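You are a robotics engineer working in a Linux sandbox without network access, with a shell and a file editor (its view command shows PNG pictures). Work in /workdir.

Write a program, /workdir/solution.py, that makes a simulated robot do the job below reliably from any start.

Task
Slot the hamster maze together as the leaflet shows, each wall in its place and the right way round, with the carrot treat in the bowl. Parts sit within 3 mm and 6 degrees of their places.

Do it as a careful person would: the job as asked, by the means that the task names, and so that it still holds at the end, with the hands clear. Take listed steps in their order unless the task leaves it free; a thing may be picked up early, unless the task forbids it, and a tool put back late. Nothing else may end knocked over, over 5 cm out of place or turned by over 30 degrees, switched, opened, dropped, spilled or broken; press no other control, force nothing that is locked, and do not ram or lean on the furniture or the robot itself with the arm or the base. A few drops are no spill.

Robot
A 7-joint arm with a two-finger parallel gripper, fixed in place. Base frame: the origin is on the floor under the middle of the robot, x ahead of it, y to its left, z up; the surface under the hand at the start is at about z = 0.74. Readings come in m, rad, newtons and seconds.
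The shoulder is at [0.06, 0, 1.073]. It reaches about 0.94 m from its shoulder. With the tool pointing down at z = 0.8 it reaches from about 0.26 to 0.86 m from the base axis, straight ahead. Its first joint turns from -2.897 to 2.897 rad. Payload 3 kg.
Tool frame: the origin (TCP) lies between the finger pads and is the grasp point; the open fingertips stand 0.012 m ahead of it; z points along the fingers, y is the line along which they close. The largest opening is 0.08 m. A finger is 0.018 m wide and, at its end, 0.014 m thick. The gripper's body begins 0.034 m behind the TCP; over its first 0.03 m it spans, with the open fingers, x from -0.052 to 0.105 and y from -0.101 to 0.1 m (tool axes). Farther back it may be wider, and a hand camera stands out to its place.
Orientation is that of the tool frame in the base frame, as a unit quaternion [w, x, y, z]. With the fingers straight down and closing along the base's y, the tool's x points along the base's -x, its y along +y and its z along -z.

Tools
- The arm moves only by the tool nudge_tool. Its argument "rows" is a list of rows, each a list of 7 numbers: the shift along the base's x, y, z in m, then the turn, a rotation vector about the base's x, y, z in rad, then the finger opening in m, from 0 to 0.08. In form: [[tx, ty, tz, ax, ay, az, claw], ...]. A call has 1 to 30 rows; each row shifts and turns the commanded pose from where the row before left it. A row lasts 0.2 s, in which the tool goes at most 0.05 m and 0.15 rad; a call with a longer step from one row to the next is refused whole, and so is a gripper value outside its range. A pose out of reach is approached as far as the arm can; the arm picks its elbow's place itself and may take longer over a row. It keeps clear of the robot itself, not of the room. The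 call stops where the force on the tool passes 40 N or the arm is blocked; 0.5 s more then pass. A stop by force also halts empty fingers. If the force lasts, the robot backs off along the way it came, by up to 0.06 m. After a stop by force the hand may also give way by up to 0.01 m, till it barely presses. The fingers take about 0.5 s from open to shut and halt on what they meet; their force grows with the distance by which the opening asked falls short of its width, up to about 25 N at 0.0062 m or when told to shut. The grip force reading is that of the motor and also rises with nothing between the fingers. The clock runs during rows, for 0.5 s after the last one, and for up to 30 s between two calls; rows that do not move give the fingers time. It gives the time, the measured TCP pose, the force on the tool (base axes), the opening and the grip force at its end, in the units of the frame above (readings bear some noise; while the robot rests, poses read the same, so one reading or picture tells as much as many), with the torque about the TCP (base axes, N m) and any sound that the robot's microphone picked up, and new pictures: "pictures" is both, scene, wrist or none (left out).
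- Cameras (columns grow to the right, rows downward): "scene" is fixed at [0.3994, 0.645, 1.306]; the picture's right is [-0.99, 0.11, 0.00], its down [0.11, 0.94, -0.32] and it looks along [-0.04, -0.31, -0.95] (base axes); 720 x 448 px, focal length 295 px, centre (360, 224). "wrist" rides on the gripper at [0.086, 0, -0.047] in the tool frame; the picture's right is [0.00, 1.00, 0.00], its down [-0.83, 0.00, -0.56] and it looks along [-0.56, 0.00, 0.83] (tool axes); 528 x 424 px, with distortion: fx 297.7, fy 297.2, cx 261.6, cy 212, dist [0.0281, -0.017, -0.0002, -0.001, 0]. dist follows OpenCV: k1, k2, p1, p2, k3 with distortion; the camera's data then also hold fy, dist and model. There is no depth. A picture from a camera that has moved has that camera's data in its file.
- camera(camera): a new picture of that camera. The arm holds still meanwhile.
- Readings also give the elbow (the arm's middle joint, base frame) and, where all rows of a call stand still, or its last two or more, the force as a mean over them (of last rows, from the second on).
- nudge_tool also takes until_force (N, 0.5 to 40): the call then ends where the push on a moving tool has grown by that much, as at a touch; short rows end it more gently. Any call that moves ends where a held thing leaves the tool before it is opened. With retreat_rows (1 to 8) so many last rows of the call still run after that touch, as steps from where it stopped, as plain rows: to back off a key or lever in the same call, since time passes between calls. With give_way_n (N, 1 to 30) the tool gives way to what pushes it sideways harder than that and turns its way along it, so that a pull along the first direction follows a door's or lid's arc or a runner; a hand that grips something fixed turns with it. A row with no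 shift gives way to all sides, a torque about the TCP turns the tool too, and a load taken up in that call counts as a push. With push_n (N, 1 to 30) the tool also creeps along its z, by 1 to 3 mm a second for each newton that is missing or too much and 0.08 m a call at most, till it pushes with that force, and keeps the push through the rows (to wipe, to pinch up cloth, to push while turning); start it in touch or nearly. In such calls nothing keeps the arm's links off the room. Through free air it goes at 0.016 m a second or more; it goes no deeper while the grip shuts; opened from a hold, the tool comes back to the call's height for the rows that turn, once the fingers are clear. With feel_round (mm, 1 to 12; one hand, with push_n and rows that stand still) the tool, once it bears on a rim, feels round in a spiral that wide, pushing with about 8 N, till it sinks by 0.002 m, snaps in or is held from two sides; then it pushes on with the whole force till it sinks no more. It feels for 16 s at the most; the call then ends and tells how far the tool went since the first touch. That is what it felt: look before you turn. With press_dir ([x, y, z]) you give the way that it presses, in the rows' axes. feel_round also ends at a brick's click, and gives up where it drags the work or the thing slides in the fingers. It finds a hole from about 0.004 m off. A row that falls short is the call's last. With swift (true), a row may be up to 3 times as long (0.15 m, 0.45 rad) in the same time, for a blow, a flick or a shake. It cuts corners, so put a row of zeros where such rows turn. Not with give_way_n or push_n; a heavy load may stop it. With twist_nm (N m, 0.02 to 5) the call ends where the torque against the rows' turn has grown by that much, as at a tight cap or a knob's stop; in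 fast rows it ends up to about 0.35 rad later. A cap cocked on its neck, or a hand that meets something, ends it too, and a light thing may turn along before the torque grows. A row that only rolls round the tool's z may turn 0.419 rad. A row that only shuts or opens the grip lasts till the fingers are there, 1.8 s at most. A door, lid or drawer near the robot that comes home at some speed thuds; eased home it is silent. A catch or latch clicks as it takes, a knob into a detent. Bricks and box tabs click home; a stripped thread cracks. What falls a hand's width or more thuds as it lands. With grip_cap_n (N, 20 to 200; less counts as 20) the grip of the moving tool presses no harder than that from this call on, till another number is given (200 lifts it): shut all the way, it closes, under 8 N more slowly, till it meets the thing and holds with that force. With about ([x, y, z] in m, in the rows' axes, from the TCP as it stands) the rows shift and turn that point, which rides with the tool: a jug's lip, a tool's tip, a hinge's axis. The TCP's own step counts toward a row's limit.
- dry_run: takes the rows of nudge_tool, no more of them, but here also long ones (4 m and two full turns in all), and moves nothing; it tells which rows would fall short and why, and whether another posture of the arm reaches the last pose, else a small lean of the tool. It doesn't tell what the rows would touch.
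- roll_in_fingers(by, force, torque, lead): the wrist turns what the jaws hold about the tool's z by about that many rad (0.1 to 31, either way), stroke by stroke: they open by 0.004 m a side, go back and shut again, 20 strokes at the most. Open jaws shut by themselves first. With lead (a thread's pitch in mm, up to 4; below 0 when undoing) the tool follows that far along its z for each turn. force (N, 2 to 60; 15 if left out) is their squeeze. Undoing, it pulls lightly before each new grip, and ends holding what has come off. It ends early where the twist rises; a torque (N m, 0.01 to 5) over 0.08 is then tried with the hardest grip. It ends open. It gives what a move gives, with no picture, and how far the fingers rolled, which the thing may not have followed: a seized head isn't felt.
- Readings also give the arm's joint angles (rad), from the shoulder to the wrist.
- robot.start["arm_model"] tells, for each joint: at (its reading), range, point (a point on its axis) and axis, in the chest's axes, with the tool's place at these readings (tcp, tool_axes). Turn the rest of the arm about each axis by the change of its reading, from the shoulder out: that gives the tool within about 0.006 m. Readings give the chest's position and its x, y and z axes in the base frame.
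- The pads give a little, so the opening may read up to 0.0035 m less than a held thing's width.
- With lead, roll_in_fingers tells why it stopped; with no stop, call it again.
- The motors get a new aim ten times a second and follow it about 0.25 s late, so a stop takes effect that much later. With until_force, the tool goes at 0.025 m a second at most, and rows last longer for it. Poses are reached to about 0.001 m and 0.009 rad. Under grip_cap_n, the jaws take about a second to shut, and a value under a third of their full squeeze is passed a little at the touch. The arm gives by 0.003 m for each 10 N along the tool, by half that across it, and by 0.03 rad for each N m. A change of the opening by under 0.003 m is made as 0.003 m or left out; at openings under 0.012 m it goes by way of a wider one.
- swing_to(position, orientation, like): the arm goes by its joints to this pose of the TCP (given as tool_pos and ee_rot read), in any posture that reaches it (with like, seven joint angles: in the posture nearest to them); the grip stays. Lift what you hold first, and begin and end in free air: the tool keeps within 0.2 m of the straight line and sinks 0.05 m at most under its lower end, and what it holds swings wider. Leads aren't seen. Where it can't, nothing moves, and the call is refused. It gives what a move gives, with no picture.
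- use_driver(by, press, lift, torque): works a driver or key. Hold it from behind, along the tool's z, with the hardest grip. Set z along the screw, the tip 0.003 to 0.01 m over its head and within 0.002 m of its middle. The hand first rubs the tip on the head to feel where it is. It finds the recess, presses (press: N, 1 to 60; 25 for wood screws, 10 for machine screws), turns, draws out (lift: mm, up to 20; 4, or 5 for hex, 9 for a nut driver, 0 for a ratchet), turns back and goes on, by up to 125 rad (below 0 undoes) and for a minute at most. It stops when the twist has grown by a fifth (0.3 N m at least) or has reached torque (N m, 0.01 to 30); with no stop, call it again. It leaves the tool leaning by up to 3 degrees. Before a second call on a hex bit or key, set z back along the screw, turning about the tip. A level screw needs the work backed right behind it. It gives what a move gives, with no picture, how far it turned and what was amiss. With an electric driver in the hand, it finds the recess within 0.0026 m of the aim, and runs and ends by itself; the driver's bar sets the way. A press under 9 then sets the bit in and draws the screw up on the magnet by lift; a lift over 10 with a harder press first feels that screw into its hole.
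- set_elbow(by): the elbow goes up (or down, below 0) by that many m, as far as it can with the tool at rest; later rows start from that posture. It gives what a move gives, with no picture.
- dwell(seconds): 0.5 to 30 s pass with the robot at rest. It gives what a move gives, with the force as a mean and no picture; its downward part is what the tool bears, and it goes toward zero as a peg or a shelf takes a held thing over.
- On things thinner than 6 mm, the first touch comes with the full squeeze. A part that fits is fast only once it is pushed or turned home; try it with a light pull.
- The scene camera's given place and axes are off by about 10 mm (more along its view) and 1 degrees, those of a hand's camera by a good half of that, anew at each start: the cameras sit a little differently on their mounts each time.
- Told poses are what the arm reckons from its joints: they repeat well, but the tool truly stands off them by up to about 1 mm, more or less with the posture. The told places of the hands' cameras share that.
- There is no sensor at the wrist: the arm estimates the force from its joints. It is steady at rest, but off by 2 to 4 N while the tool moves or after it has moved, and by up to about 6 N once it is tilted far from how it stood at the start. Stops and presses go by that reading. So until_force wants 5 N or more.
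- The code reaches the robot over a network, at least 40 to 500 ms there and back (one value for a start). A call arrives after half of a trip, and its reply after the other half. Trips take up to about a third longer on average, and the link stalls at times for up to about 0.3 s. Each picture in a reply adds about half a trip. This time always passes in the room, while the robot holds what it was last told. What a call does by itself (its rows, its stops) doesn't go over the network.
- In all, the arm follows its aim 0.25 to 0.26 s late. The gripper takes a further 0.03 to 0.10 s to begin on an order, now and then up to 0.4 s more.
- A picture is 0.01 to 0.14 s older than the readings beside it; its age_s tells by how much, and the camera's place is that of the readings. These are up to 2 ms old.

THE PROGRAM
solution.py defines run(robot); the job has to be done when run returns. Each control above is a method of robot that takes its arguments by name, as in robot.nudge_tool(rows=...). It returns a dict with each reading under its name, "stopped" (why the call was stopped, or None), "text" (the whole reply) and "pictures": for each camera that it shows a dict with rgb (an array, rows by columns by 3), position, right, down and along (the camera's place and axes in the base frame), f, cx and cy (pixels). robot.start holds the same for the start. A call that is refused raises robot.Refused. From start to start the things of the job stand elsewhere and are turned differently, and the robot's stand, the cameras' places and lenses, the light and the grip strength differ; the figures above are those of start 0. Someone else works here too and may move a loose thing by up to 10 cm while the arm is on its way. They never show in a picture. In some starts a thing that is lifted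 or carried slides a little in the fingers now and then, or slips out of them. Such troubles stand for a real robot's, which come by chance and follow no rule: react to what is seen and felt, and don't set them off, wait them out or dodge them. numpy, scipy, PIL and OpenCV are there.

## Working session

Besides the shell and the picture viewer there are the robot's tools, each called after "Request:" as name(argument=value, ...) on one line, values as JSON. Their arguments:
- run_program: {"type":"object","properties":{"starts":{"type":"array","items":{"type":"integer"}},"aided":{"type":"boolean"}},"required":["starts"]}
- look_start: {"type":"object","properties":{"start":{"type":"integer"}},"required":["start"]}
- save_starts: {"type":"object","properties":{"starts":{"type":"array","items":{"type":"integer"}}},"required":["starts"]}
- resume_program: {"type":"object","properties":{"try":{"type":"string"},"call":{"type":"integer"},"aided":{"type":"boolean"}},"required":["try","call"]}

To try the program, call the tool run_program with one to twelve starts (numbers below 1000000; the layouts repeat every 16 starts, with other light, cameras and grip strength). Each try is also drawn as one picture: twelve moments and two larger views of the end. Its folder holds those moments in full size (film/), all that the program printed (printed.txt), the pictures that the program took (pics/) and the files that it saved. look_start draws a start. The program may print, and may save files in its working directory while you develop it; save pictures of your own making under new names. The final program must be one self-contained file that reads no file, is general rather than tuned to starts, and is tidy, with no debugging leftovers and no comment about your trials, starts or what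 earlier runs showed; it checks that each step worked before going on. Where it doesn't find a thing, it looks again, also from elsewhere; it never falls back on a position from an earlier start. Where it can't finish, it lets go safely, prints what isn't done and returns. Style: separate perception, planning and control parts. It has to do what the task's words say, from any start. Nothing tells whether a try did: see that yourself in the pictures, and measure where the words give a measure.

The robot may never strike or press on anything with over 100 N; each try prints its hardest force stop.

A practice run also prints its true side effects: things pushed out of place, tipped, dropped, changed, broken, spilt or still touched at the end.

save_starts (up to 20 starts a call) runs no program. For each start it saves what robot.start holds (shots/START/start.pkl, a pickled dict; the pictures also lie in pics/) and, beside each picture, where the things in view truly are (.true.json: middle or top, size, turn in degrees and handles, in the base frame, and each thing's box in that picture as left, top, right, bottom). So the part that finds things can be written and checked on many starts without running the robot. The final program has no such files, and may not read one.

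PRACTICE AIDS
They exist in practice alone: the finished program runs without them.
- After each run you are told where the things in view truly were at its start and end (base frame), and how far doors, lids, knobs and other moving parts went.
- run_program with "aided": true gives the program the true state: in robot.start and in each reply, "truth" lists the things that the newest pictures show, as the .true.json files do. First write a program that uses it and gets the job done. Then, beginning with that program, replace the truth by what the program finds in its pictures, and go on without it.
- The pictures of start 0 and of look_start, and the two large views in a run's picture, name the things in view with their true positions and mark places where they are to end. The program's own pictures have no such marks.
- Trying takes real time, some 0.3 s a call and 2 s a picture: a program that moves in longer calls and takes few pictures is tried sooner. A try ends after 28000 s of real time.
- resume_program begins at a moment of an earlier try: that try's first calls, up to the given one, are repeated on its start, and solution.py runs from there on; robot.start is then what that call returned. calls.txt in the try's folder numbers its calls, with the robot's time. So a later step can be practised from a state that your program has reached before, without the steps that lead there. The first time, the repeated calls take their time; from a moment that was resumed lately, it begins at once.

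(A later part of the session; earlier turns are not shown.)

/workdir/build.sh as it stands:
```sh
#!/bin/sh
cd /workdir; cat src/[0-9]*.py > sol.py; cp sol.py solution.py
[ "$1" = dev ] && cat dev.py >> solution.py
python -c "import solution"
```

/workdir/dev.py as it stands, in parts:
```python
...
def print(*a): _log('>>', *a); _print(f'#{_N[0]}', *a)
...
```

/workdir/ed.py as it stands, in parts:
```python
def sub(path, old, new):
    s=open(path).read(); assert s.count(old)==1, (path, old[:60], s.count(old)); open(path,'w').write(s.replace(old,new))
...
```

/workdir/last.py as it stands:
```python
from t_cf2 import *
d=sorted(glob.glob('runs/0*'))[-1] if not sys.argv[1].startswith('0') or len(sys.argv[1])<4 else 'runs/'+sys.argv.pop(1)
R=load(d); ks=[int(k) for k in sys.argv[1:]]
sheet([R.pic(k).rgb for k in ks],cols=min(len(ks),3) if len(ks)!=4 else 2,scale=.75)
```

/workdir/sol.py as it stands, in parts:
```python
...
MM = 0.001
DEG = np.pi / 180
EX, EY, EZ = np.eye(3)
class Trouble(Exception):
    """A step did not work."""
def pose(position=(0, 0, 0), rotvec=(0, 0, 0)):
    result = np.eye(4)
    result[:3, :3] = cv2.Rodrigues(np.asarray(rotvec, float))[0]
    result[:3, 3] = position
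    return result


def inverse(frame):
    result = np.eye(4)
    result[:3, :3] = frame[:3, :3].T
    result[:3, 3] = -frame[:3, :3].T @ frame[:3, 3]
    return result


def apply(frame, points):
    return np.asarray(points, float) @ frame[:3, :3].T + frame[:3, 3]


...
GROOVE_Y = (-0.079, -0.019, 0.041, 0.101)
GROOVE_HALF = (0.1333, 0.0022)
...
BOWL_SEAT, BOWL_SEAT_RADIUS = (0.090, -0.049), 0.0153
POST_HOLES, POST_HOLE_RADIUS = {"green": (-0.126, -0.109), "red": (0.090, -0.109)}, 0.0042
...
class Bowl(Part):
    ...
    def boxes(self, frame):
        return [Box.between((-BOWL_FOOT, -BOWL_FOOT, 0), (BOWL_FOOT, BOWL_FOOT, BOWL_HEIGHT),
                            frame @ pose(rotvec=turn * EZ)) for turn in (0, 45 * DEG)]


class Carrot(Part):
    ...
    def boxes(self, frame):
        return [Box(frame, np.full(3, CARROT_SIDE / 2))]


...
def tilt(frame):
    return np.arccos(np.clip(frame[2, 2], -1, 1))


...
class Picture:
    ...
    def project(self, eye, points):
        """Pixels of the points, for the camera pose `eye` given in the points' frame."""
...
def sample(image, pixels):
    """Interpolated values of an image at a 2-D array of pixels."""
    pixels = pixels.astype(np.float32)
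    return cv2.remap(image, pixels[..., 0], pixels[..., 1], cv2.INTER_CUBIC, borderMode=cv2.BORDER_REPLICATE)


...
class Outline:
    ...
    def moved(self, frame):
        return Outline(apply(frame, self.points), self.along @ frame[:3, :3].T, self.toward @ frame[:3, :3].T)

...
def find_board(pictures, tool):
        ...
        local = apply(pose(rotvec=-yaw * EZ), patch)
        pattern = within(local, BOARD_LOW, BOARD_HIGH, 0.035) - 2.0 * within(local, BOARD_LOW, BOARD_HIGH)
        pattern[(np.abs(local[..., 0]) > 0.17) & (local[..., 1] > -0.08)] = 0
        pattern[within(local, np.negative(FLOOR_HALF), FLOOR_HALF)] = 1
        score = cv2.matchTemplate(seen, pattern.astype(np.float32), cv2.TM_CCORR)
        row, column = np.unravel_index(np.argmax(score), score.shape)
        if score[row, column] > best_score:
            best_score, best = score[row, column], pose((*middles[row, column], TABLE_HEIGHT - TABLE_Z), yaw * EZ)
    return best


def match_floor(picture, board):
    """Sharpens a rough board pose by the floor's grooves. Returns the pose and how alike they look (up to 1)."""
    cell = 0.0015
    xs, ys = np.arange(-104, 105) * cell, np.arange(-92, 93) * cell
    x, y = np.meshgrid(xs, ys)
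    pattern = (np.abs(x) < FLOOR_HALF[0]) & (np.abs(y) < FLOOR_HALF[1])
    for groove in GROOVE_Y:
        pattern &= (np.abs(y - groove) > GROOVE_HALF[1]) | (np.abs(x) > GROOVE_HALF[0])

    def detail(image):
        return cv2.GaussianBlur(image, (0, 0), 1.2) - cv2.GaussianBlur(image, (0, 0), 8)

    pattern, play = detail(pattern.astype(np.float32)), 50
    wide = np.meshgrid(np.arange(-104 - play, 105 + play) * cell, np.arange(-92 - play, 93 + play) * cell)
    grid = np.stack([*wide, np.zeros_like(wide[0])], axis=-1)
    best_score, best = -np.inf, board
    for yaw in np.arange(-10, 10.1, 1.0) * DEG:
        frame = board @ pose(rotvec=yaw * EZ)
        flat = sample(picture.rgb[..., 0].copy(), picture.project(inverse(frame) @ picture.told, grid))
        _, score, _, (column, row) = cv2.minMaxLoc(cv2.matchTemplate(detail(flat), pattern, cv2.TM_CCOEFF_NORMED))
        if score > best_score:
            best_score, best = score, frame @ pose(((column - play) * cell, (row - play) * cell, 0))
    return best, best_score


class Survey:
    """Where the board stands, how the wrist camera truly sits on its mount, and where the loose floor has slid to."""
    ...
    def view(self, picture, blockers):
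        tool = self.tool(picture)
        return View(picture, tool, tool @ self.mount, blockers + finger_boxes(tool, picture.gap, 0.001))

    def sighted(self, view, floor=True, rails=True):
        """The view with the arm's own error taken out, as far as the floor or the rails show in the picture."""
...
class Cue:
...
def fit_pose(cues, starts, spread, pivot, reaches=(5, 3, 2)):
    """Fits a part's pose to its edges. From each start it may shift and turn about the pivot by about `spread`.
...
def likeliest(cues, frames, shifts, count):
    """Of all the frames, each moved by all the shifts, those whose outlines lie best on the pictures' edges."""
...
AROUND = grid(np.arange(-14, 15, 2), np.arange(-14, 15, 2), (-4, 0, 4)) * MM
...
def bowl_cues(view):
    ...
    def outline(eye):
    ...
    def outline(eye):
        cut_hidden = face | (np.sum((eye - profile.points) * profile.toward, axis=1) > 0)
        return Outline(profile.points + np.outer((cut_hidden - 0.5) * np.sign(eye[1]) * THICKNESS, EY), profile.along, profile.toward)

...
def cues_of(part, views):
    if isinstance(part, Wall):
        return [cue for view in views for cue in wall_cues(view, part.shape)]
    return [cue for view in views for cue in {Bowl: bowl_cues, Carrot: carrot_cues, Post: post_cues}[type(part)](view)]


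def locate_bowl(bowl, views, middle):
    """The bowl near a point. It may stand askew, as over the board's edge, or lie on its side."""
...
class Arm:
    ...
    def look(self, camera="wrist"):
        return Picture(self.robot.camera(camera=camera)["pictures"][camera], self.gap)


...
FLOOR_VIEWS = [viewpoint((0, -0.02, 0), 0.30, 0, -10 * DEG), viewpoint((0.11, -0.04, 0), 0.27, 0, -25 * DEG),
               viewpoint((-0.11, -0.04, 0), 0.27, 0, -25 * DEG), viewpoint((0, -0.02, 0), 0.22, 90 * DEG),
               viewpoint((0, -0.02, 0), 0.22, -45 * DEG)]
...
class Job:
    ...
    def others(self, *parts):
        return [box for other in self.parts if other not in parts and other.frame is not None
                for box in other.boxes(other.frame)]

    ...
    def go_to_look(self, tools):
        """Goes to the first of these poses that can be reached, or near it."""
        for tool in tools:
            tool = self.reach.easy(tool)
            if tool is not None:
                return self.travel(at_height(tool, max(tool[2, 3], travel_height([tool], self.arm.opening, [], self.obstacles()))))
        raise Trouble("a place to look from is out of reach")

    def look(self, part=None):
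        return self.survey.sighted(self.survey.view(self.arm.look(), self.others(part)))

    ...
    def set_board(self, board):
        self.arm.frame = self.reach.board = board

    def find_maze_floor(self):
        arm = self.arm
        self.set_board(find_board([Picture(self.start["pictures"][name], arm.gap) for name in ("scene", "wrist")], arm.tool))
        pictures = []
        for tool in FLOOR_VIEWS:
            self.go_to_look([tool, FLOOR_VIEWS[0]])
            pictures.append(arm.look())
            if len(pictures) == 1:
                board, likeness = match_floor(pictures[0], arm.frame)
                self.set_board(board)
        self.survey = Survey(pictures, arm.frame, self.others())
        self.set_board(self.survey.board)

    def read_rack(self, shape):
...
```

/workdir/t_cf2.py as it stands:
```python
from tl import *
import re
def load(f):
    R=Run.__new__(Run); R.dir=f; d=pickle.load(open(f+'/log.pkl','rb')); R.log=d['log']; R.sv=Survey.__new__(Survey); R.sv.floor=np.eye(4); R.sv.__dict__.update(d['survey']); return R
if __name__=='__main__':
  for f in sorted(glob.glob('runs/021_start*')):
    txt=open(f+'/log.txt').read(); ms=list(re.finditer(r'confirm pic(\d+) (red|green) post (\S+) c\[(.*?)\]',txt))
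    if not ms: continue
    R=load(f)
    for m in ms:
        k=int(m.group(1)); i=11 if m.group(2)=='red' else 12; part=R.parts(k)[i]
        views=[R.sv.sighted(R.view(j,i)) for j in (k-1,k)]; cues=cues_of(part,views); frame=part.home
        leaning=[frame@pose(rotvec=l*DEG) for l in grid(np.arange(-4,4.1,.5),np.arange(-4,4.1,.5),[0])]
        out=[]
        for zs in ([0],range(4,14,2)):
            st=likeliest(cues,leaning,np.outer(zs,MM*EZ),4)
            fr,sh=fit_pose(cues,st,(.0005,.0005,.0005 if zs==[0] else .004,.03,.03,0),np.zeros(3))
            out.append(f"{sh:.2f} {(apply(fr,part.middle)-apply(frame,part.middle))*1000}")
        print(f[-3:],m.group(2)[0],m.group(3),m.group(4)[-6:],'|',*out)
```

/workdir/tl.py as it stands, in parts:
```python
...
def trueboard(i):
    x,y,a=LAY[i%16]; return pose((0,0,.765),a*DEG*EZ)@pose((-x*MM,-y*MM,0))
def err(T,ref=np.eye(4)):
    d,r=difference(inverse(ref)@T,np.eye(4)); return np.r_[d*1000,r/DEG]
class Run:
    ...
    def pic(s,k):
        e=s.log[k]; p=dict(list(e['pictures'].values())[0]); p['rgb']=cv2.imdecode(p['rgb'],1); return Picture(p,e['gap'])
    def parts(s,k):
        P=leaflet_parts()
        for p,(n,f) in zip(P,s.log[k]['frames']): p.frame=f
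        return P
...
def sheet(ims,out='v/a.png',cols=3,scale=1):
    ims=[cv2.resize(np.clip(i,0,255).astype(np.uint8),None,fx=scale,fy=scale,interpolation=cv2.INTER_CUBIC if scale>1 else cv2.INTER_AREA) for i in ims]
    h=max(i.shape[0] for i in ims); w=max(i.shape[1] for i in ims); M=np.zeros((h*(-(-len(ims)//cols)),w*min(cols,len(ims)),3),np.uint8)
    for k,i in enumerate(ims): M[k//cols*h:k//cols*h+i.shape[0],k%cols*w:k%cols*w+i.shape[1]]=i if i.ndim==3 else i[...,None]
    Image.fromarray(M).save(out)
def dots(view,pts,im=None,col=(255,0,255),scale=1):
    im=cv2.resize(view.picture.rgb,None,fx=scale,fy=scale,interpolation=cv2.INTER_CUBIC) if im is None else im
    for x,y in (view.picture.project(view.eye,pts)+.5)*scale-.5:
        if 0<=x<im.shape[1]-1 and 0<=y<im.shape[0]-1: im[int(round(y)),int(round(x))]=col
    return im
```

View /workdir/v/a.png

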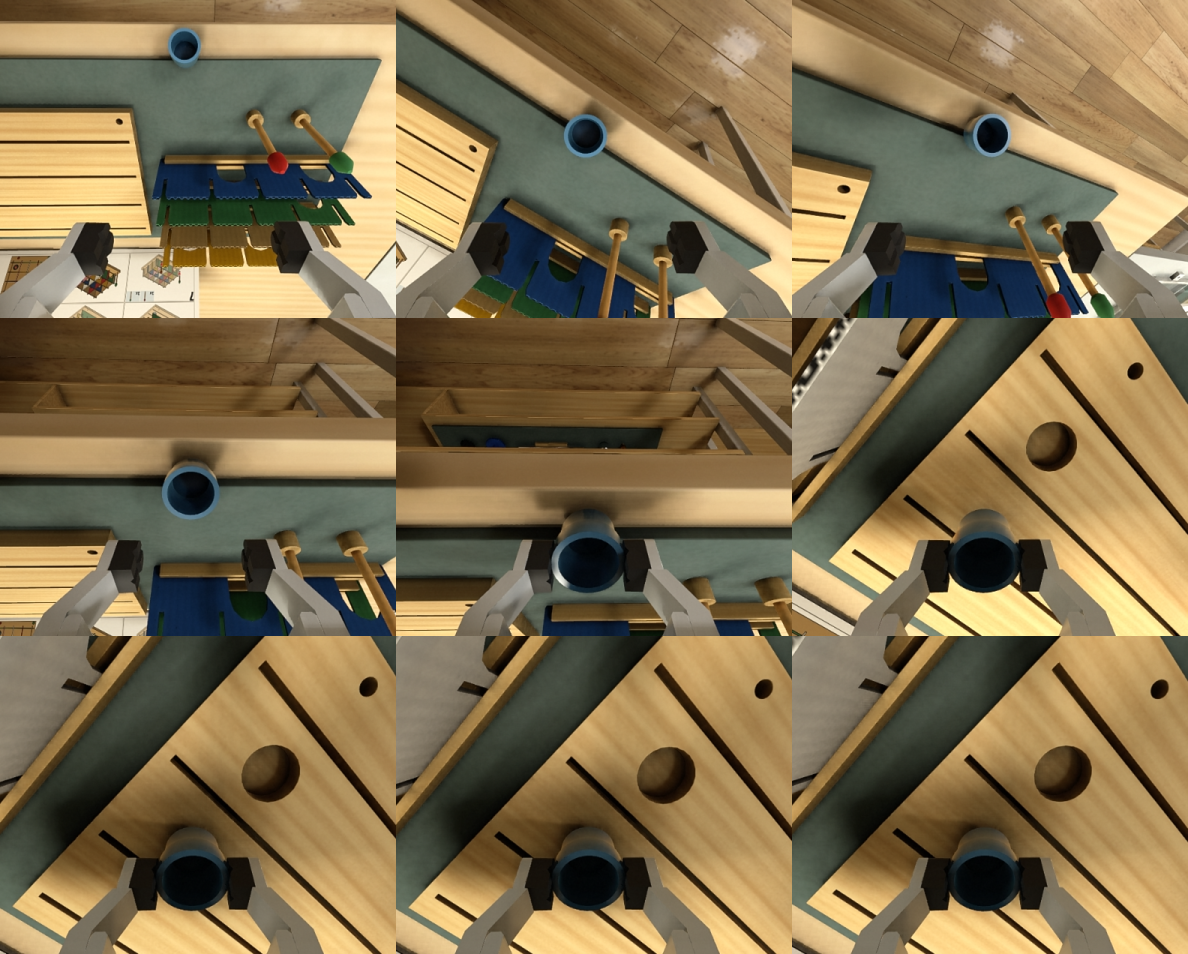

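```bash
cd /workdir; head -14 runs/042_start131/log.txt | cut -c1-220; grep -h '^board' runs/042*/log.txt runs/024*/log.txt runs/021*/log.txt | cut -c1-120; python last.py 042_start131 0 1 2 3 4 5; ls runs/042_start131/pics | head -3; ls shots | tr '\n' ' '
```

```text
   #1 nudge t4 at[ -0.1 -31.  224.1] off[-0.1 -0.6 -0.3] [ 0.1  0.1 -0. ] F[-0.3 -1.3 -1.7] gap 80.0 q3 -0.15 
   #3 nudge t7 at[ 94.8 -33.7 189.4] off[-0.3 -0.2 -0.2] [ 0.2 -0.2  0.1] F[-0.3 -1.4 -2. ] gap 80.0 q3 -0.17 
   #5 nudge t10 at[-111.1   -6.   189.7] off[-0.6 -0.   0.1] [-0.1  0.   0. ] F[-0.1 -1.3 -0.2] gap 80.0 q3 -0.12 
   #7 nudge t15 at[ 12.9 -19.9 147.7] off[-0.3  0.1 -0.3] [-0.1 -0.  -0. ] F[ 0.6  0.3 -0.8] gap 80.0 q3 0.11 
   #9 nudge t21 at[-10.2 -30.  147.7] off[-0.8 -0.7 -0.3] [0.2 0.  0. ] F[ 0.9  0.4 -1.1] gap 80.0 q3 -0.28 
board [637.2 386.5 764.9] [  0.1   0.  -45. ] quality 0.55 mount [  7.4   1.4 -13.6] [-0.5 -0.4 -0.1]
   #11 nudge t25 at[225.3  -0.5 146. ] off[-0.5 -0.5 -1.2] [-0.3  0.1  0.1] F[0.4 0.  0.1] gap 80.0 q3 -0.39 
 in slot pic5 0.34 [185.   11.9 -16. ]
 in slot pic5 0.24 [320.   9. -16.]
 in slot pic5 0.17 [230.   13.1 -16. ]
 in slot pic5 0.29 [365.   52.1 -16. ]
 in slot pic5 0.17 [275.    4.5 -16. ]
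rack [('white', [185.0, 11.9], 90), ('red', [320.0, 9.0], 90), ('brown', [230.0, 13.1], 90), ('brown', [365.0, 52.1], 90), ('pink', [275.0, 4.5], 90)]
   #13 nudge t31 at[-303.7   -4.9  186.5] off[-0.7 -0.7 -0.7] [-0.  -0.3  0.1] F[ 1.   0.4 -1.3] gap 80.0 q3 -0.08 
board [559.5 380.3 764.9] [  0.   -0.  -44.9] quality 0.91 mount [ 5.8 -1.9 -3.1] [-0.2 -0.6  0.1]
board [614.3 -76.4 765.6] [  0.    0.  -90.1] quality 0.83 mount [ 3.9 -0.4 -3.7] [-0.3 -0.4  0.2]
board [593.  274.7 765. ] [ -0.    0.2 -44.9] quality 0.91 mount [-3.  -6.   1.4] [-0.  -0.5  0.3]
board [523.7 344.9 765.3] [ -0.   0. -45.] quality 0.94 mount [ 10.6  -3.8 -10.5] [ 0.4  0.4 -0.1]
board [524.5 344.4 766.8] [ -0.   0. -45.] quality 0.88 mount [0.  0.8 2.4] [ 0.1 -0.3 -0.1]
board [595.4 414.2 764.3] [ -0.   -0.  -45.2] quality 0.93 mount [-0.   2.1 -7. ] [ 0.3 -0.   0.3]
board [ 564.4 -126.4  765.7] [  0.1   0.  -90. ] quality 0.93 mount [ 0.7  4.6 -9.3] [-0.2 -0.2  0.2]
board [637.2 386.5 764.9] [  0.1   0.  -45. ] quality 0.55 mount [  7.4   1.4 -13.6] [-0.5 -0.4 -0.1]
board [665.7 273.5 765.4] [ -0.1  -0.1 -45. ] quality 0.87 mount [-0.2  1.7  5.4] [-0.5 -0.3 -0.4]
board [630.5 310.2 765.8] [  0.   -0.  -44.9] quality 0.88 mount [3.8 0.9 2.9] [-0.4  0.  -0.4]
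board [631.  310.1 766.5] [  0.   -0.2 -45. ] quality 0.84 mount [ 0.4 -1.3 -2.4] [ 0.1 -0.   0.5]
board [594.4 345.6 766.1] [  0.    0.  -44.8] quality 0.94 mount [-2.5  1.6  7.5] [-0.2  0.3  0. ]
board [523.8 343.9 765.8] [ -0.1  -0.  -45. ] quality 0.83 mount [-2.4  0.  -0.5] [ 0.4 -0.6 -0.6]
board [594.8 413.9 765. ] [ -0.1   0.  -45.1] quality 0.92 mount [-0.   4.7 -6.5] [-0.2  0.2 -0.5]
board [ 564.  -127.8  766. ] [ -0.   -0.1 -90.2] quality 0.81 mount [ 0.  -0.3 -5.9] [ 0.1 -0.4  0.3]
board [595.3 344.3 765. ] [  0.1  -0.  -45. ] quality 0.8 mount [-4.5  3.6  7.7] [ 0.1 -0.  -0.1]
board [665.  273.4 765.8] [ -0.1  -0.  -45. ] quality 0.88 mount [ 4.8 -2.4 -9.9] [-0.6  0.1  0. ]
board [629.6 309.6 765.5] [  0.   -0.1 -45. ] quality 0.82 mount [-10.    2.6   8.3] [-0.2 -0.3  0.3]
board [630.7 307.2 763.8] [ -0.   0. -45.] quality 0.86 mount [-2.4  4.  -1.3] [-1.4 -0.   0.7]
board [594.4 344.  764.8] [ -0.1   0.  -45. ] quality 0.82 mount [1.3 1.2 1.5] [-0.4  0.7  0.2]
board [630.7 308.6 765.3] [ -0.   -0.  -45.1] quality 0.95 mount [-3.4  3.5  3.7] [ 0.4  0.3 -0.2]
board [524.3 343.9 765.6] [  0.  -0. -45.] quality 0.93 mount [-2.9  1.8  9.9] [ 0.  -0.3  0.1]
board [558.7 309.  765.2] [ -0.1   0.  -45. ] quality 0.95 mount [-0.5 -1.6 -2.5] [-0.4 -0.1  1.1]
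board [523.9 344.  765. ] [ -0.   0. -45.] quality 0.95 mount [ 5.1 -2.4  1.1] [-0.2  0.  -0.1]
board [664.6 274.4 765.2] [  0.1   0.1 -44.9] quality 0.9 mount [-1.   1.3 -0.2] [-0.4 -0.2 -0.2]
board [631.1 309.  765.9] [  0.   -0.1 -45.1] quality 0.89 mount [  8.4   0.8 -13.7] [-0.2  0.3 -0. ]
board [629.9 309.3 766.3] [  0.1   0.  -45. ] quality 0.8 mount [ 8.  -5.3  3.4] [-1.  -0.4 -0.1]
board [595.3 344.9 765.4] [  0.1  -0.  -45. ] quality 0.92 mount [ 6.9 -0.6 -5.9] [ 0.4 -0.6  0.1]
board [630.1 308.9 764.9] [ -0.1   0.  -45. ] quality 0.95 mount [ 0.8 -0.9 -6.4] [-0.5  0.2  0.1]
board [525.  344.6 765.7] [  0.   -0.1 -45.1] quality 0.94 mount [ 1.6 -5.4 -6.4] [-0.2 -0.4  0.1]
board [558.9 308.4 765.4] [ -0.   0. -45.] quality 0.8 mount [ -4.8 -10.1  -1.7] [-0.2 -0.3 -0.4]
board [523.2 344.  764.4] [ -0.1   0.1 -45. ] quality 0.87 mount [ 4.9  5.  -1.5] [0.7 0.3 0.1]
board [559.4 380.  765.4] [  0.   0. -45.] quality 0.81 mount [-1.3 -1.2 -1. ] [ 0.1 -0.3  0.4]
board [613.6 -76.5 765.2] [  0.1   0.  -89.9] quality 0.81 mount [ 2.2 -0.7  8.1] [-0.4 -0.1 -0.9]
board [595.5 272.5 765.2] [ -0.1  -0.  -45.1] quality 0.92 mount [-2.5 -2.5  0.5] [-0.6  0.1  0.2]
board [524.  344.8 765.9] [  0.  -0. -45.] quality 0.89 mount [ 2.5  1.9 -3.8] [-0.3  0.2  0.1]
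000_scene.json
000_scene.png
000_wrist.json
0 1 10 1003 1012 11 12 13 14 15 16 17 18 19 2 20 21 22 29 3 36 4 5 50001 50004 52 6 7 8 9 
```

View /workdir/v/a.png

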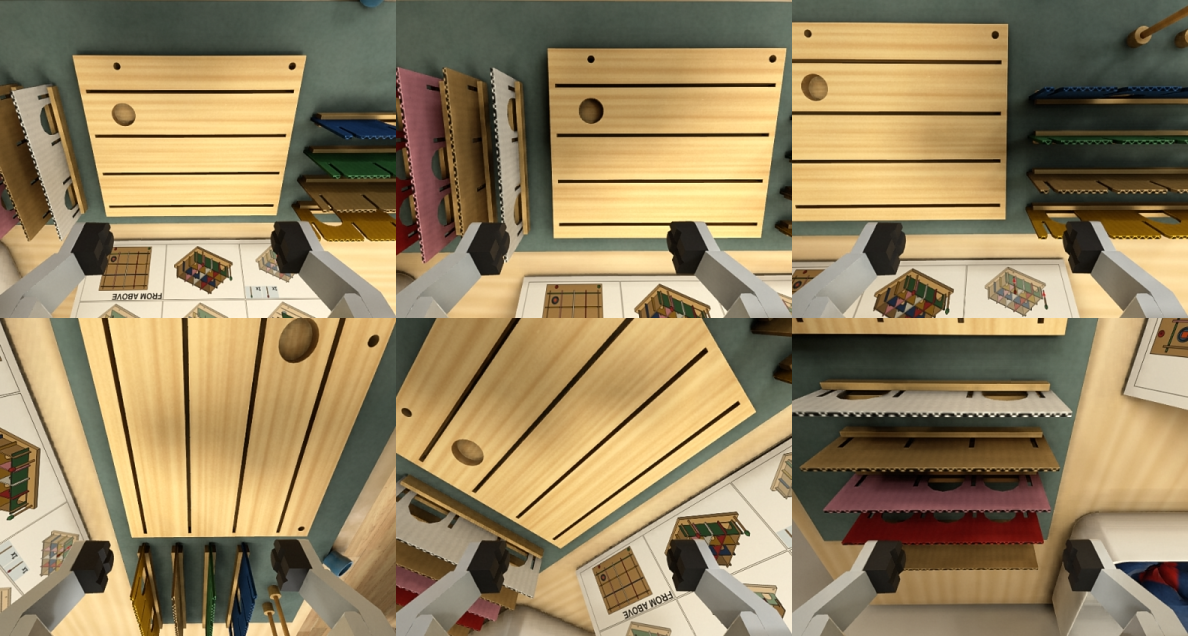

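```bash
cd /workdir; cp -r src old/src_ctx10a; cat ed.py; cat > e.py <<'EOF'
from ed import *
sub(S, '''    """Sharpens a rough board pose by the floor's grooves. Returns the pose and how alike they look (up to 1)."""''',
 '''    """Sharpens a rough board pose by the floor's grooves and holes."""''')
sub(S, '''        pattern &= (np.abs(y - groove) > GROOVE_HALF[1]) | (np.abs(x) > GROOVE_HALF[0])
''', '''        pattern &= (np.abs(y - groove) > GROOVE_HALF[1]) | (np.abs(x) > GROOVE_HALF[0])
    for hole in POST_HOLES.values():
        pattern &= np.hypot(x - hole[0], y - hole[1]) > POST_HOLE_RADIUS
    pattern = pattern - 0.5 * (np.hypot(x - BOWL_SEAT[0], y - BOWL_SEAT[1]) < BOWL_SEAT_RADIUS)
''')
sub(S, '''    for yaw in np.arange(-10, 10.1, 1.0) * DEG:
        frame = board @ pose(rotvec=yaw * EZ)
        flat = sample(picture.rgb[..., 0].copy(), picture.project(inverse(frame) @ picture.told, grid))
''', '''    for yaw, camera_error in product(np.arange(-10, 10.1, 1.0) * DEG, np.arange(-15, 16, 5) * MM):
        frame = board @ pose(rotvec=yaw * EZ)
        eye = inverse(frame) @ picture.told @ pose(camera_error * EZ)
        flat = sample(picture.rgb[..., 0].copy(), picture.project(eye, grid))
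''')
sub(S, '''    return best, best_score
''', '''    return best
''')
sub(J, '''        pictures = []
        for tool in FLOOR_VIEWS:
            self.go_to_look([tool, FLOOR_VIEWS[0]])
            pictures.append(arm.look())
            if len(pictures) == 1:
                board, likeness = match_floor(pictures[0], arm.frame)
                self.set_board(board)
        self.survey = Survey(pictures, arm.frame, self.others())
        self.set_board(self.survey.board)
''', '''        for _ in range(3):
            pictures = []
            for tool in FLOOR_VIEWS:
                self.go_to_look([tool, FLOOR_VIEWS[0]])
                pictures.append(arm.look())
                if len(pictures) == 1:
                    self.set_board(match_floor(pictures[0], arm.frame))
            boards = [arm.frame @ pose(grooves * (GROOVE_Y[1] - GROOVE_Y[0]) * EY) for grooves in (0, -1, 1)]
            self.survey = max((Survey(pictures, board, self.others()) for board in boards), key=lambda survey: survey.quality)
            self.set_board(self.survey.board)
            if self.survey.quality > 0.65:
                return
        raise Trouble("The maze floor was not found.")
''')
EOF
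python e.py; ./build.sh dev; cat > t_x.py <<'EOF'
from t_cf2 import *
rng=np.random.default_rng(0)
for f in sorted(glob.glob('runs/042*')+glob.glob('runs/024*')+glob.glob('runs/021*')):
    try: R=load(f)
    except Exception as e: print(f,'no log'); continue
    st=int(f.split('start')[-1]); T=trueboard(st); pic=R.pic(0); out=[]
    t=time.time()
    for off in ((0,0,0),(20,35,4),(-20,-35,-4)):
        b=match_floor(pic,T@pose(np.array([off[0],off[1],0])*MM,off[2]*DEG*EZ)); out.append(np.round(err(b,T)[[0,1,5]]))
    s=''
    if st in (131,127,124):
        pics=[R.pic(k) for k in range(5)]; P=[p for p in R.parts(0) if p.frame is not None]; bl=[x for p in P for x in p.boxes(p.frame)]
        s=[round(Survey(pics,b@pose(k*.06*EY),bl).quality,2) for k in (0,-1,1)]
    print(st,*out,s,round(time.time()-t,1))
EOF
python t_x.py
```

```text
def sub(path, old, new):
    s=open(path).read(); assert s.count(old)==1, (path, old[:60], s.count(old)); open(path,'w').write(s.replace(old,new))
def between(path, start, end, new):
    s=open(path).read(); i=s.index(start); j=s.index(end,i) if end else len(s); open(path,'w').write(s[:i]+new+s[j:])
B,K,S,P,L,A,J=('src/'+n+'.py' for n in '10_base 20_kit 30_see 40_parts 50_plan 60_arm 70_job'.split())
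runs/021_start100 no log
101 [3. 3. 0.] [ 3.  3. -0.] [3. 2. 0.]  4.7
102 [-0.  7.  0.] [ 1.  8. -0.] [-0.  9.  0.]  3.7
103 [-3.  0.  0.] [-2.  0. -0.] [-2. -0.  0.]  4.6
104 [ 2. -2.  0.] [ 2. -1. -0.] [ 3. -2.  0.]  4.0
105 [-3. -3.  0.] [-4. -4. -0.] [-4. -4.  0.]  4.2
runs/021_start106 no log
107 [-0.  4.  0.] [ 0.  5. -0.] [-1.  4.  0.]  4.1
108 [-3. -3.  0.] [-2. -2. -0.] [-4. -4.  0.]  4.3
109 [ 3.  7. -1.] [ 3.  7. -1.] [ 3.  7. -1.]  4.5
110 [ 2. -2.  0.] [ 2. -1. -0.] [ 2. -1.  0.]  4.4
111 [3. 3. 0.] [ 3.  3. -0.] [3. 2. 0.]  4.6
112 [-0. -6. -1.] [-0. -7. -1.] [ 0. -5. -1.]  4.2
113 [ 7. -3.  0.] [ 8. -3. -0.] [ 8. -4.  0.]  4.3
114 [-2. -6.  0.] [-1. -5. -0.] [-1. -5. -0.]  4.4
115 [5. 2. 0.] [ 4.  1. -0.] [4. 1. 0.]  3.7
116 [ 2. -2.  0.] [ 1. -1. -0.] [ 1. -1.  0.]  3.7
117 [ 1. -6.  0.] [ 2. -6. -0.] [ 3. -5.  0.]  3.9
118 [12. -4.  1.] [12. -4.  1.] [12. -4.  1.]  3.9
119 [3. 6. 0.] [ 3.  6. -0.] [3. 7. 0.]  4.0
runs/024_start120 no log
121 [1. 3. 0.] [ 2.  2. -0.] [3. 2. 0.]  3.9
runs/024_start122 no log
123 [0. 6. 0.] [-1.  5. -0.] [-1.  5.  0.]  4.0
124 [-2.  0.  0.] [-1.  1. -0.] [-1.  1.  0.] [np.float64(0.91), np.float64(0.54), np.float64(0.54)] 5.0
125 [0. 0. 0.] [ 1.  1. -0.] [ 1. -1. -0.]  4.2
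126 [-9. -6.  0.] [-8. -5. -0.] [-10.  -5.   0.]  4.6
127 [-6.  6.  0.] [-7.  6. -0.] [-6.  7.  0.] [np.float64(0.94), np.float64(0.51), np.float64(0.54)] 6.3
128 [0. 2. 0.] [ 0.  0. -0.] [1. 1. 0.]  4.4
129 [ 2. -5.  0.] [ 1. -5. -0.] [ 1. -5.  0.]  4.2
130 [ 5. -6.  0.] [ 5. -5. -0.] [ 4. -5. -0.]  5.0
131 [ 5. -4.  0.] [ 5. -4. -0.] [ 6. -3.  0.] [np.float64(0.95), np.float64(0.56), np.float64(0.55)] 5.8
132 [6. 1. 0.] [ 7.  2. -0.] [6. 2. 0.]  4.1
133 [4. 7. 0.] [ 3.  8. -0.] [4. 7. 0.]  3.9
134 [-3.  1.  0.] [-3.  2.  1.] [-3.  1.  0.]  3.8
135 [1. 6. 0.] [ 2.  6. -0.] [1. 6. 0.]  3.9
```

```bash
cd /workdir; sed -n '/== bowl/,+22p' runs/042_start133/log.txt | cut -c1-200;  sed -n '/== bowl/,+22p' runs/042_start134/log.txt | cut -c1-200; grep -n -A3 -E '^ *(2[5-9]|3[0-2])' runs/042_start133/calls.txt | cut -c1-200 | head -20; python last.py 042_start133 9 10 11 12
```

```text
== bowl (call 16)
   #17 nudge t35 at[-219.3 -199.1  202.3] off[ 0.7  0.1 -0.9] [-0.3 -0.  -0.1] F[-0.3  2.4  0.2] gap 80.0 q3 -0.17 
   #19 nudge t37 at[-262.7 -203.4   96.2] off[ 0.6  0.2 -0.9] [-0.1 -0.  -0.3] F[ 0.8 -0.1  0.5] gap 80.0 q3 -0.07 
   #21 nudge t40 at[-212.  -174.3   96.2] off[ 0.9  0.2 -0.8] [-0.2 -0.  -0.1] F[-1.3  0.4  0.6] gap 80.0 q3 0.01 
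 locate pic10 0.74 c[-235.  -195.1   -7.2] yaw 0.9 roll 20.0 pitch -0.0
 found pic10 c[-235.  -195.1   -7.2] yaw 0.9 roll 20.0 pitch -0.0 
 take c[-235.  -195.1   -7.2] yaw 0.9 roll 20.0 pitch -0.0 hold [ 0.   0.  26.5] lean -0 
   #23 nudge t46 at[-233.9 -199.9   46.2] off[ 1.1 -0.3 -0.7] [-0.1 -0.2 -0. ] F[1.6 1.3 1.1] gap 49.9 q3 0.61 
   #25 nudge t46 at[-234.3 -199.8   34.6] off[ 1.2  0.3 -0.8] [-0.1 -0.2 -0. ] F[0.7 3.4 0.5] gap 49.9 q3 0.62 
   #26 nudge t48 at[-234.7 -199.5    4.6] off[ 0.8  0.6 -0.8] [-0.2 -0.1 -0.1] F[1.1 3.  0.6] gap 49.9 q3 0.62 
   #27 nudge t50 at[-234.1 -200.7    4.8] off[ 1.5 -0.6 -0.6] [-0.  -0.1 -0. ] F[ 0.8  3.2 -0.1] gap 33.0 q3 0.62 
   #29 nudge t51 at[-234.  -200.1   19.6] off[ 1.5  0.1 -0.8] [-0.  -0.1 -0. ] F[ 1.1  1.3 -1. ] gap 33.0 q3 0.63 
   #30 nudge t52 at[-228.4 -196.7   61.2] off[-318.6 -147.6    7. ] [ 18.1   7.9 -43.2] F[-0.3 -0.6 -0.3] gap 0.0 q3 0.50 row 4: the held thing left the tool; the comm
>> bowl: it slipped out of the fingers
   #31 nudge t53 at[-228.8 -196.6   61.3] off[-0.4  0.1  0.1] [ 0.1 -0.  -0. ] F[-0.1 -0.5  0.8] gap 20.0 q3 0.50  heard: crash
   #32 nudge t56 at[-227.8 -197.6  159.9] off[ 0.6 -0.9 -0.1] [ 0.1 -0.  -0. ] F[ 2.3 -0.1 -0.7] gap 20.0 q3 -0.61 
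   #33 nudge t58 at[-219.9 -199.2  202.5] off[ 0.1  0.  -0.7] [ 0.1 -0.2 -0.1] F[ 0.7  1.8 -1.4] gap 20.0 q3 -0.67 
   #35 nudge t61 at[-419.7 -199.4  203.5] off[ 0.3 -0.2  0.3] [ 0.2 -0.1 -0.1] F[0.  0.  1.2] gap 20.0 q3 -0.41 
   #37 nudge t65 at[   0.2 -199.6  203.2] off[ 0.2 -0.4 -0. ] [ 0.1 -0.  -0. ] F[0.2 0.2 0.9] gap 20.0 q3 -1.05 
   #38 set_e t66 at[   0.2 -199.7  202.7] off[ 0.2 -0.5 -0.5] [ 0.   0.1 -0. ] F[ 0.7  1.  -1.4] gap 20.0 q3 -0.50  out of reach, approached as far as the arm can: row 1
   #40 nudge t70 at[-220.     0.2  203.1] off[ 0.  -0.6 -0.1] [ 0.1  0.1 -0. ] F[1.1 0.1 0.7] gap 20.0 q3 -0.27 
   #42 nudge t73 at[-420.     0.1  203.4] off[-0.  -0.7  0.2] [ 0.1  0.1 -0. ] F[-0.3 -0.6  1.7] gap 20.0 q3 -0.15 
   #44 nudge t77 at[  0.1   0.  202.7] off[ 0.1 -0.8 -0.5] [ 0.1  0.1 -0. ] F[-2.3  1.4 -0.5] gap 20.0 q3 -0.36 
== bowl (call 16)
   #17 nudge t34 at[-219.3 -199.   203.1] off[ 0.7  0.2 -0.1] [ 0.1 -0.2 -0.2] F[0.1 0.5 0.3] gap 79.9 q3 0.10 
   #19 nudge t37 at[-275.4 -204.8   97.4] off[0.8 0.4 0.3] [ 0.2 -0.1 -0.2] F[0.4 2.1 1.9] gap 79.9 q3 0.23 
   #21 nudge t39 at[-225.  -176.4   96.7] off[ 0.8 -0.3 -0.4] [-0.1 -0.   0.1] F[ 0.6 -0.7 -0. ] gap 79.9 q3 0.30 
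 locate pic10 0.55 c[-247.  -194.3   -7.4] yaw 3.0 roll 28.7 pitch -0.0
 found pic10 c[-247.  -194.3   -7.4] yaw 3.0 roll 28.7 pitch -0.0 
 take c[-247.  -194.3   -7.4] yaw 3.0 roll 28.7 pitch -0.0 hold [ 0.   2.1 28.4] lean -15 
   #23 nudge t48 at[-246.1 -199.9   48.4] off[ 0.7 -0.2 -0.2] [-0.1 -0.1 -0. ] F[0.9 1.1 0.9] gap 50.2 q3 -0.10 
   #25 nudge t48 at[-246.  -199.9   36.6] off[ 1.   0.1 -0. ] [-0.1 -0.1 -0. ] F[-0.1 -0.1  2. ] gap 50.2 q3 -0.06 
   #26 nudge t50 at[-246.3 -200.4    6.4] off[ 0.7 -0.5 -0.2] [-0.   0.   0.1] F[-0.8  0.6  1.3] gap 50.2 q3 -0.00 
   #27 nudge t52 at[-246.3 -200.4    6.4] off[ 0.7 -0.5 -0.2] [-0.   0.   0.1] F[-0.7  0.6  1.3] gap 32.7 q3 -0.00 
   #29 nudge t53 at[-246.2 -200.7   21.2] off[ 0.8 -0.8 -0.4] [-0.1 -0.1 -0. ] F[-0.8  1.8 -0.5] gap 32.7 q3 -0.02 
   #30 nudge t57 at[ 89.8 -48.1  56.2] off[ 1.2 -0.5 -0.2] [-0.   0.1  0.2] F[-0.8  0.1  1.1] gap 32.7 q3 -0.24 
  pic13 measure 0.44 True slid [2.4 0.4 1.5] [-0.6 10.5 -0.1]
  sight c[ 91.3 -49.6  40.7] yaw 135.0 roll 0.6 pitch 10.5 
   #32 nudge t60 at[ 90.2 -50.2  33.5] off[ 0.9 -0.9  0. ] [ 0.2 -0.2  0.1] F[0.1 0.9 1. ] gap 32.7 q3 -0.13 
  pic14 measure 0.49 True slid [2.5 0.9 1.3] [-1.5 10.3 -0.3]
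  sight c[ 89.8 -49.4  17.7] yaw 135.1 roll 0.4 pitch -0.2 
   #34 nudge t63 at[ 90.1 -49.2  33.3] off[ 0.8 -0.3  0. ] [-0.   0.2  0.2] F[0.1 0.1 0.3] gap 32.7 q3 -0.13 
  pic15 measure 0.51 True slid [3.2 0.7 0.3] [-1.2  9.6 -0.2]
  sight c[ 90.4 -48.9  18.7] yaw 135.1 roll 0.2 pitch -0.8 
   #36 nudge t66 at[ 90.1 -49.2  32. ] off[ 1.2 -0.3 -0.1] [0.1 0.  0.3] F[ 0.9 -0.3  0.9] gap 32.7 q3 -0.14 
   #37 nudge t68 at[ 89.1 -49.   22. ] off[ 0.3 -0.1 10.7] [0.1 0.2 0.3] F[-1.1  1.1  1.3] gap 32.7 q3 -0.14 TOUCH
25:25 46.5 s nudge_tool
26:26 48.5 s nudge_tool
27:27 49.5 s nudge_tool
28:28 49.6 s camera
29:29 50.8 s nudge_tool
30:30 52.0 s nudge_tool
31:31 52.9 s nudge_tool
32:32 56.1 s nudge_tool
33-33 58.2 s nudge_tool
34-34 58.3 s camera
35-35 61.0 s nudge_tool
```

View /workdir/v/a.png

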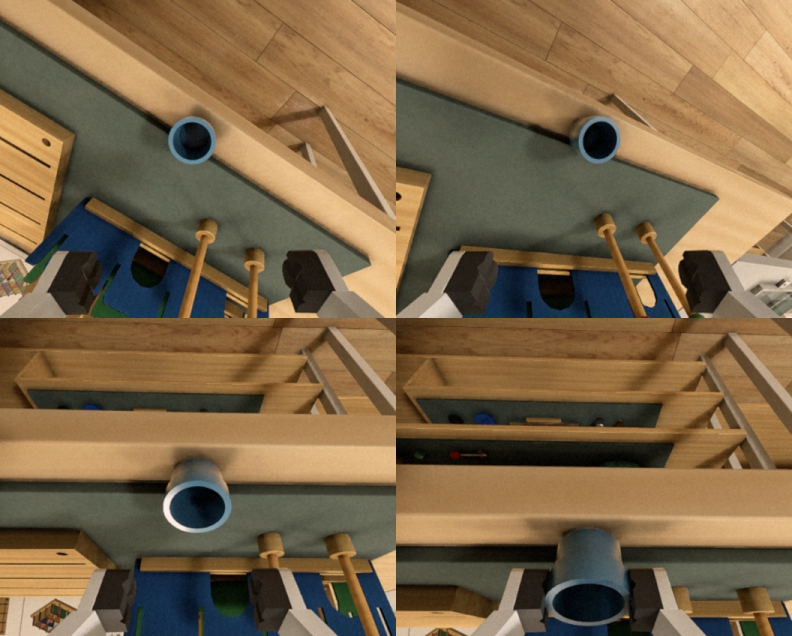

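```bash
cd /workdir; cat > t_x.py <<'EOF'
from t_cf2 import *
R=load('runs/042_start134'); bowl=R.parts(10)[0]
views=[R.sv.sighted(R.view(k,0)) for k in (8,9,10)]
cues=cues_of(bowl,views); mid=np.array([-247,-194.3,-7.4])*MM
def p(fr): return f"c{apply(fr,bowl.middle)*1000} tilt {tilt(fr)/DEG:.1f} az {np.arctan2(fr[1,2],fr[0,2])/DEG:.0f}"
for lean in range(10,40,4):
    st=likeliest(cues,[pose(mid,lean*DEG*EX)@pose(-bowl.middle)],AROUND,3)
    fr,sh=fit_pose(cues,st,(.005,.005,.004,.2,.2,0),bowl.middle); print(lean,round(sh,2),p(fr))
fr,sh=locate_bowl(bowl,views,mid); print(sh,p(fr))
ims=[]
for v in views:
    im=None
    for c in bowl_cues(v):
        o=c.outline(apply(inverse(fr),v.eye[:3,3])).moved(fr); im=dots(v,o.points,im,scale=4)
    x,y=(v.picture.project(v.eye,mid)*4).astype(int); ims.append(im[y-180:y+180,x-180:x+180])
sheet(ims)
import json
for t in json.load(open(glob.glob('shots/6/pics/*scene*.true.json')[0])):
    if isinstance(t,dict) and 'bowl' in t.get('name',''): print(t)
EOF
python t_x.py
```

```text
10 0.57 c[-246.82 -196.66   -7.92] tilt 17.9 az -87
14 0.56 c[-246.93 -196.59   -7.91] tilt 18.2 az -86
18 0.56 c[-247.78 -196.61   -8.  ] tilt 18.6 az -75
22 0.53 c[-247.99 -196.62   -7.78] tilt 19.2 az -73
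26 0.54 c[-247.94 -196.67   -7.76] tilt 19.0 az -73
30 0.57 c[-247.06 -196.59   -8.05] tilt 18.1 az -85
34 0.49 c[-247.42 -194.28   -6.76] tilt 31.0 az -84
38 0.51 c[-246.57 -193.9    -7.3 ] tilt 30.7 az -91
0.5396845975810657 c[-247.89 -196.57   -7.9 ] tilt 19.0 az -73
```

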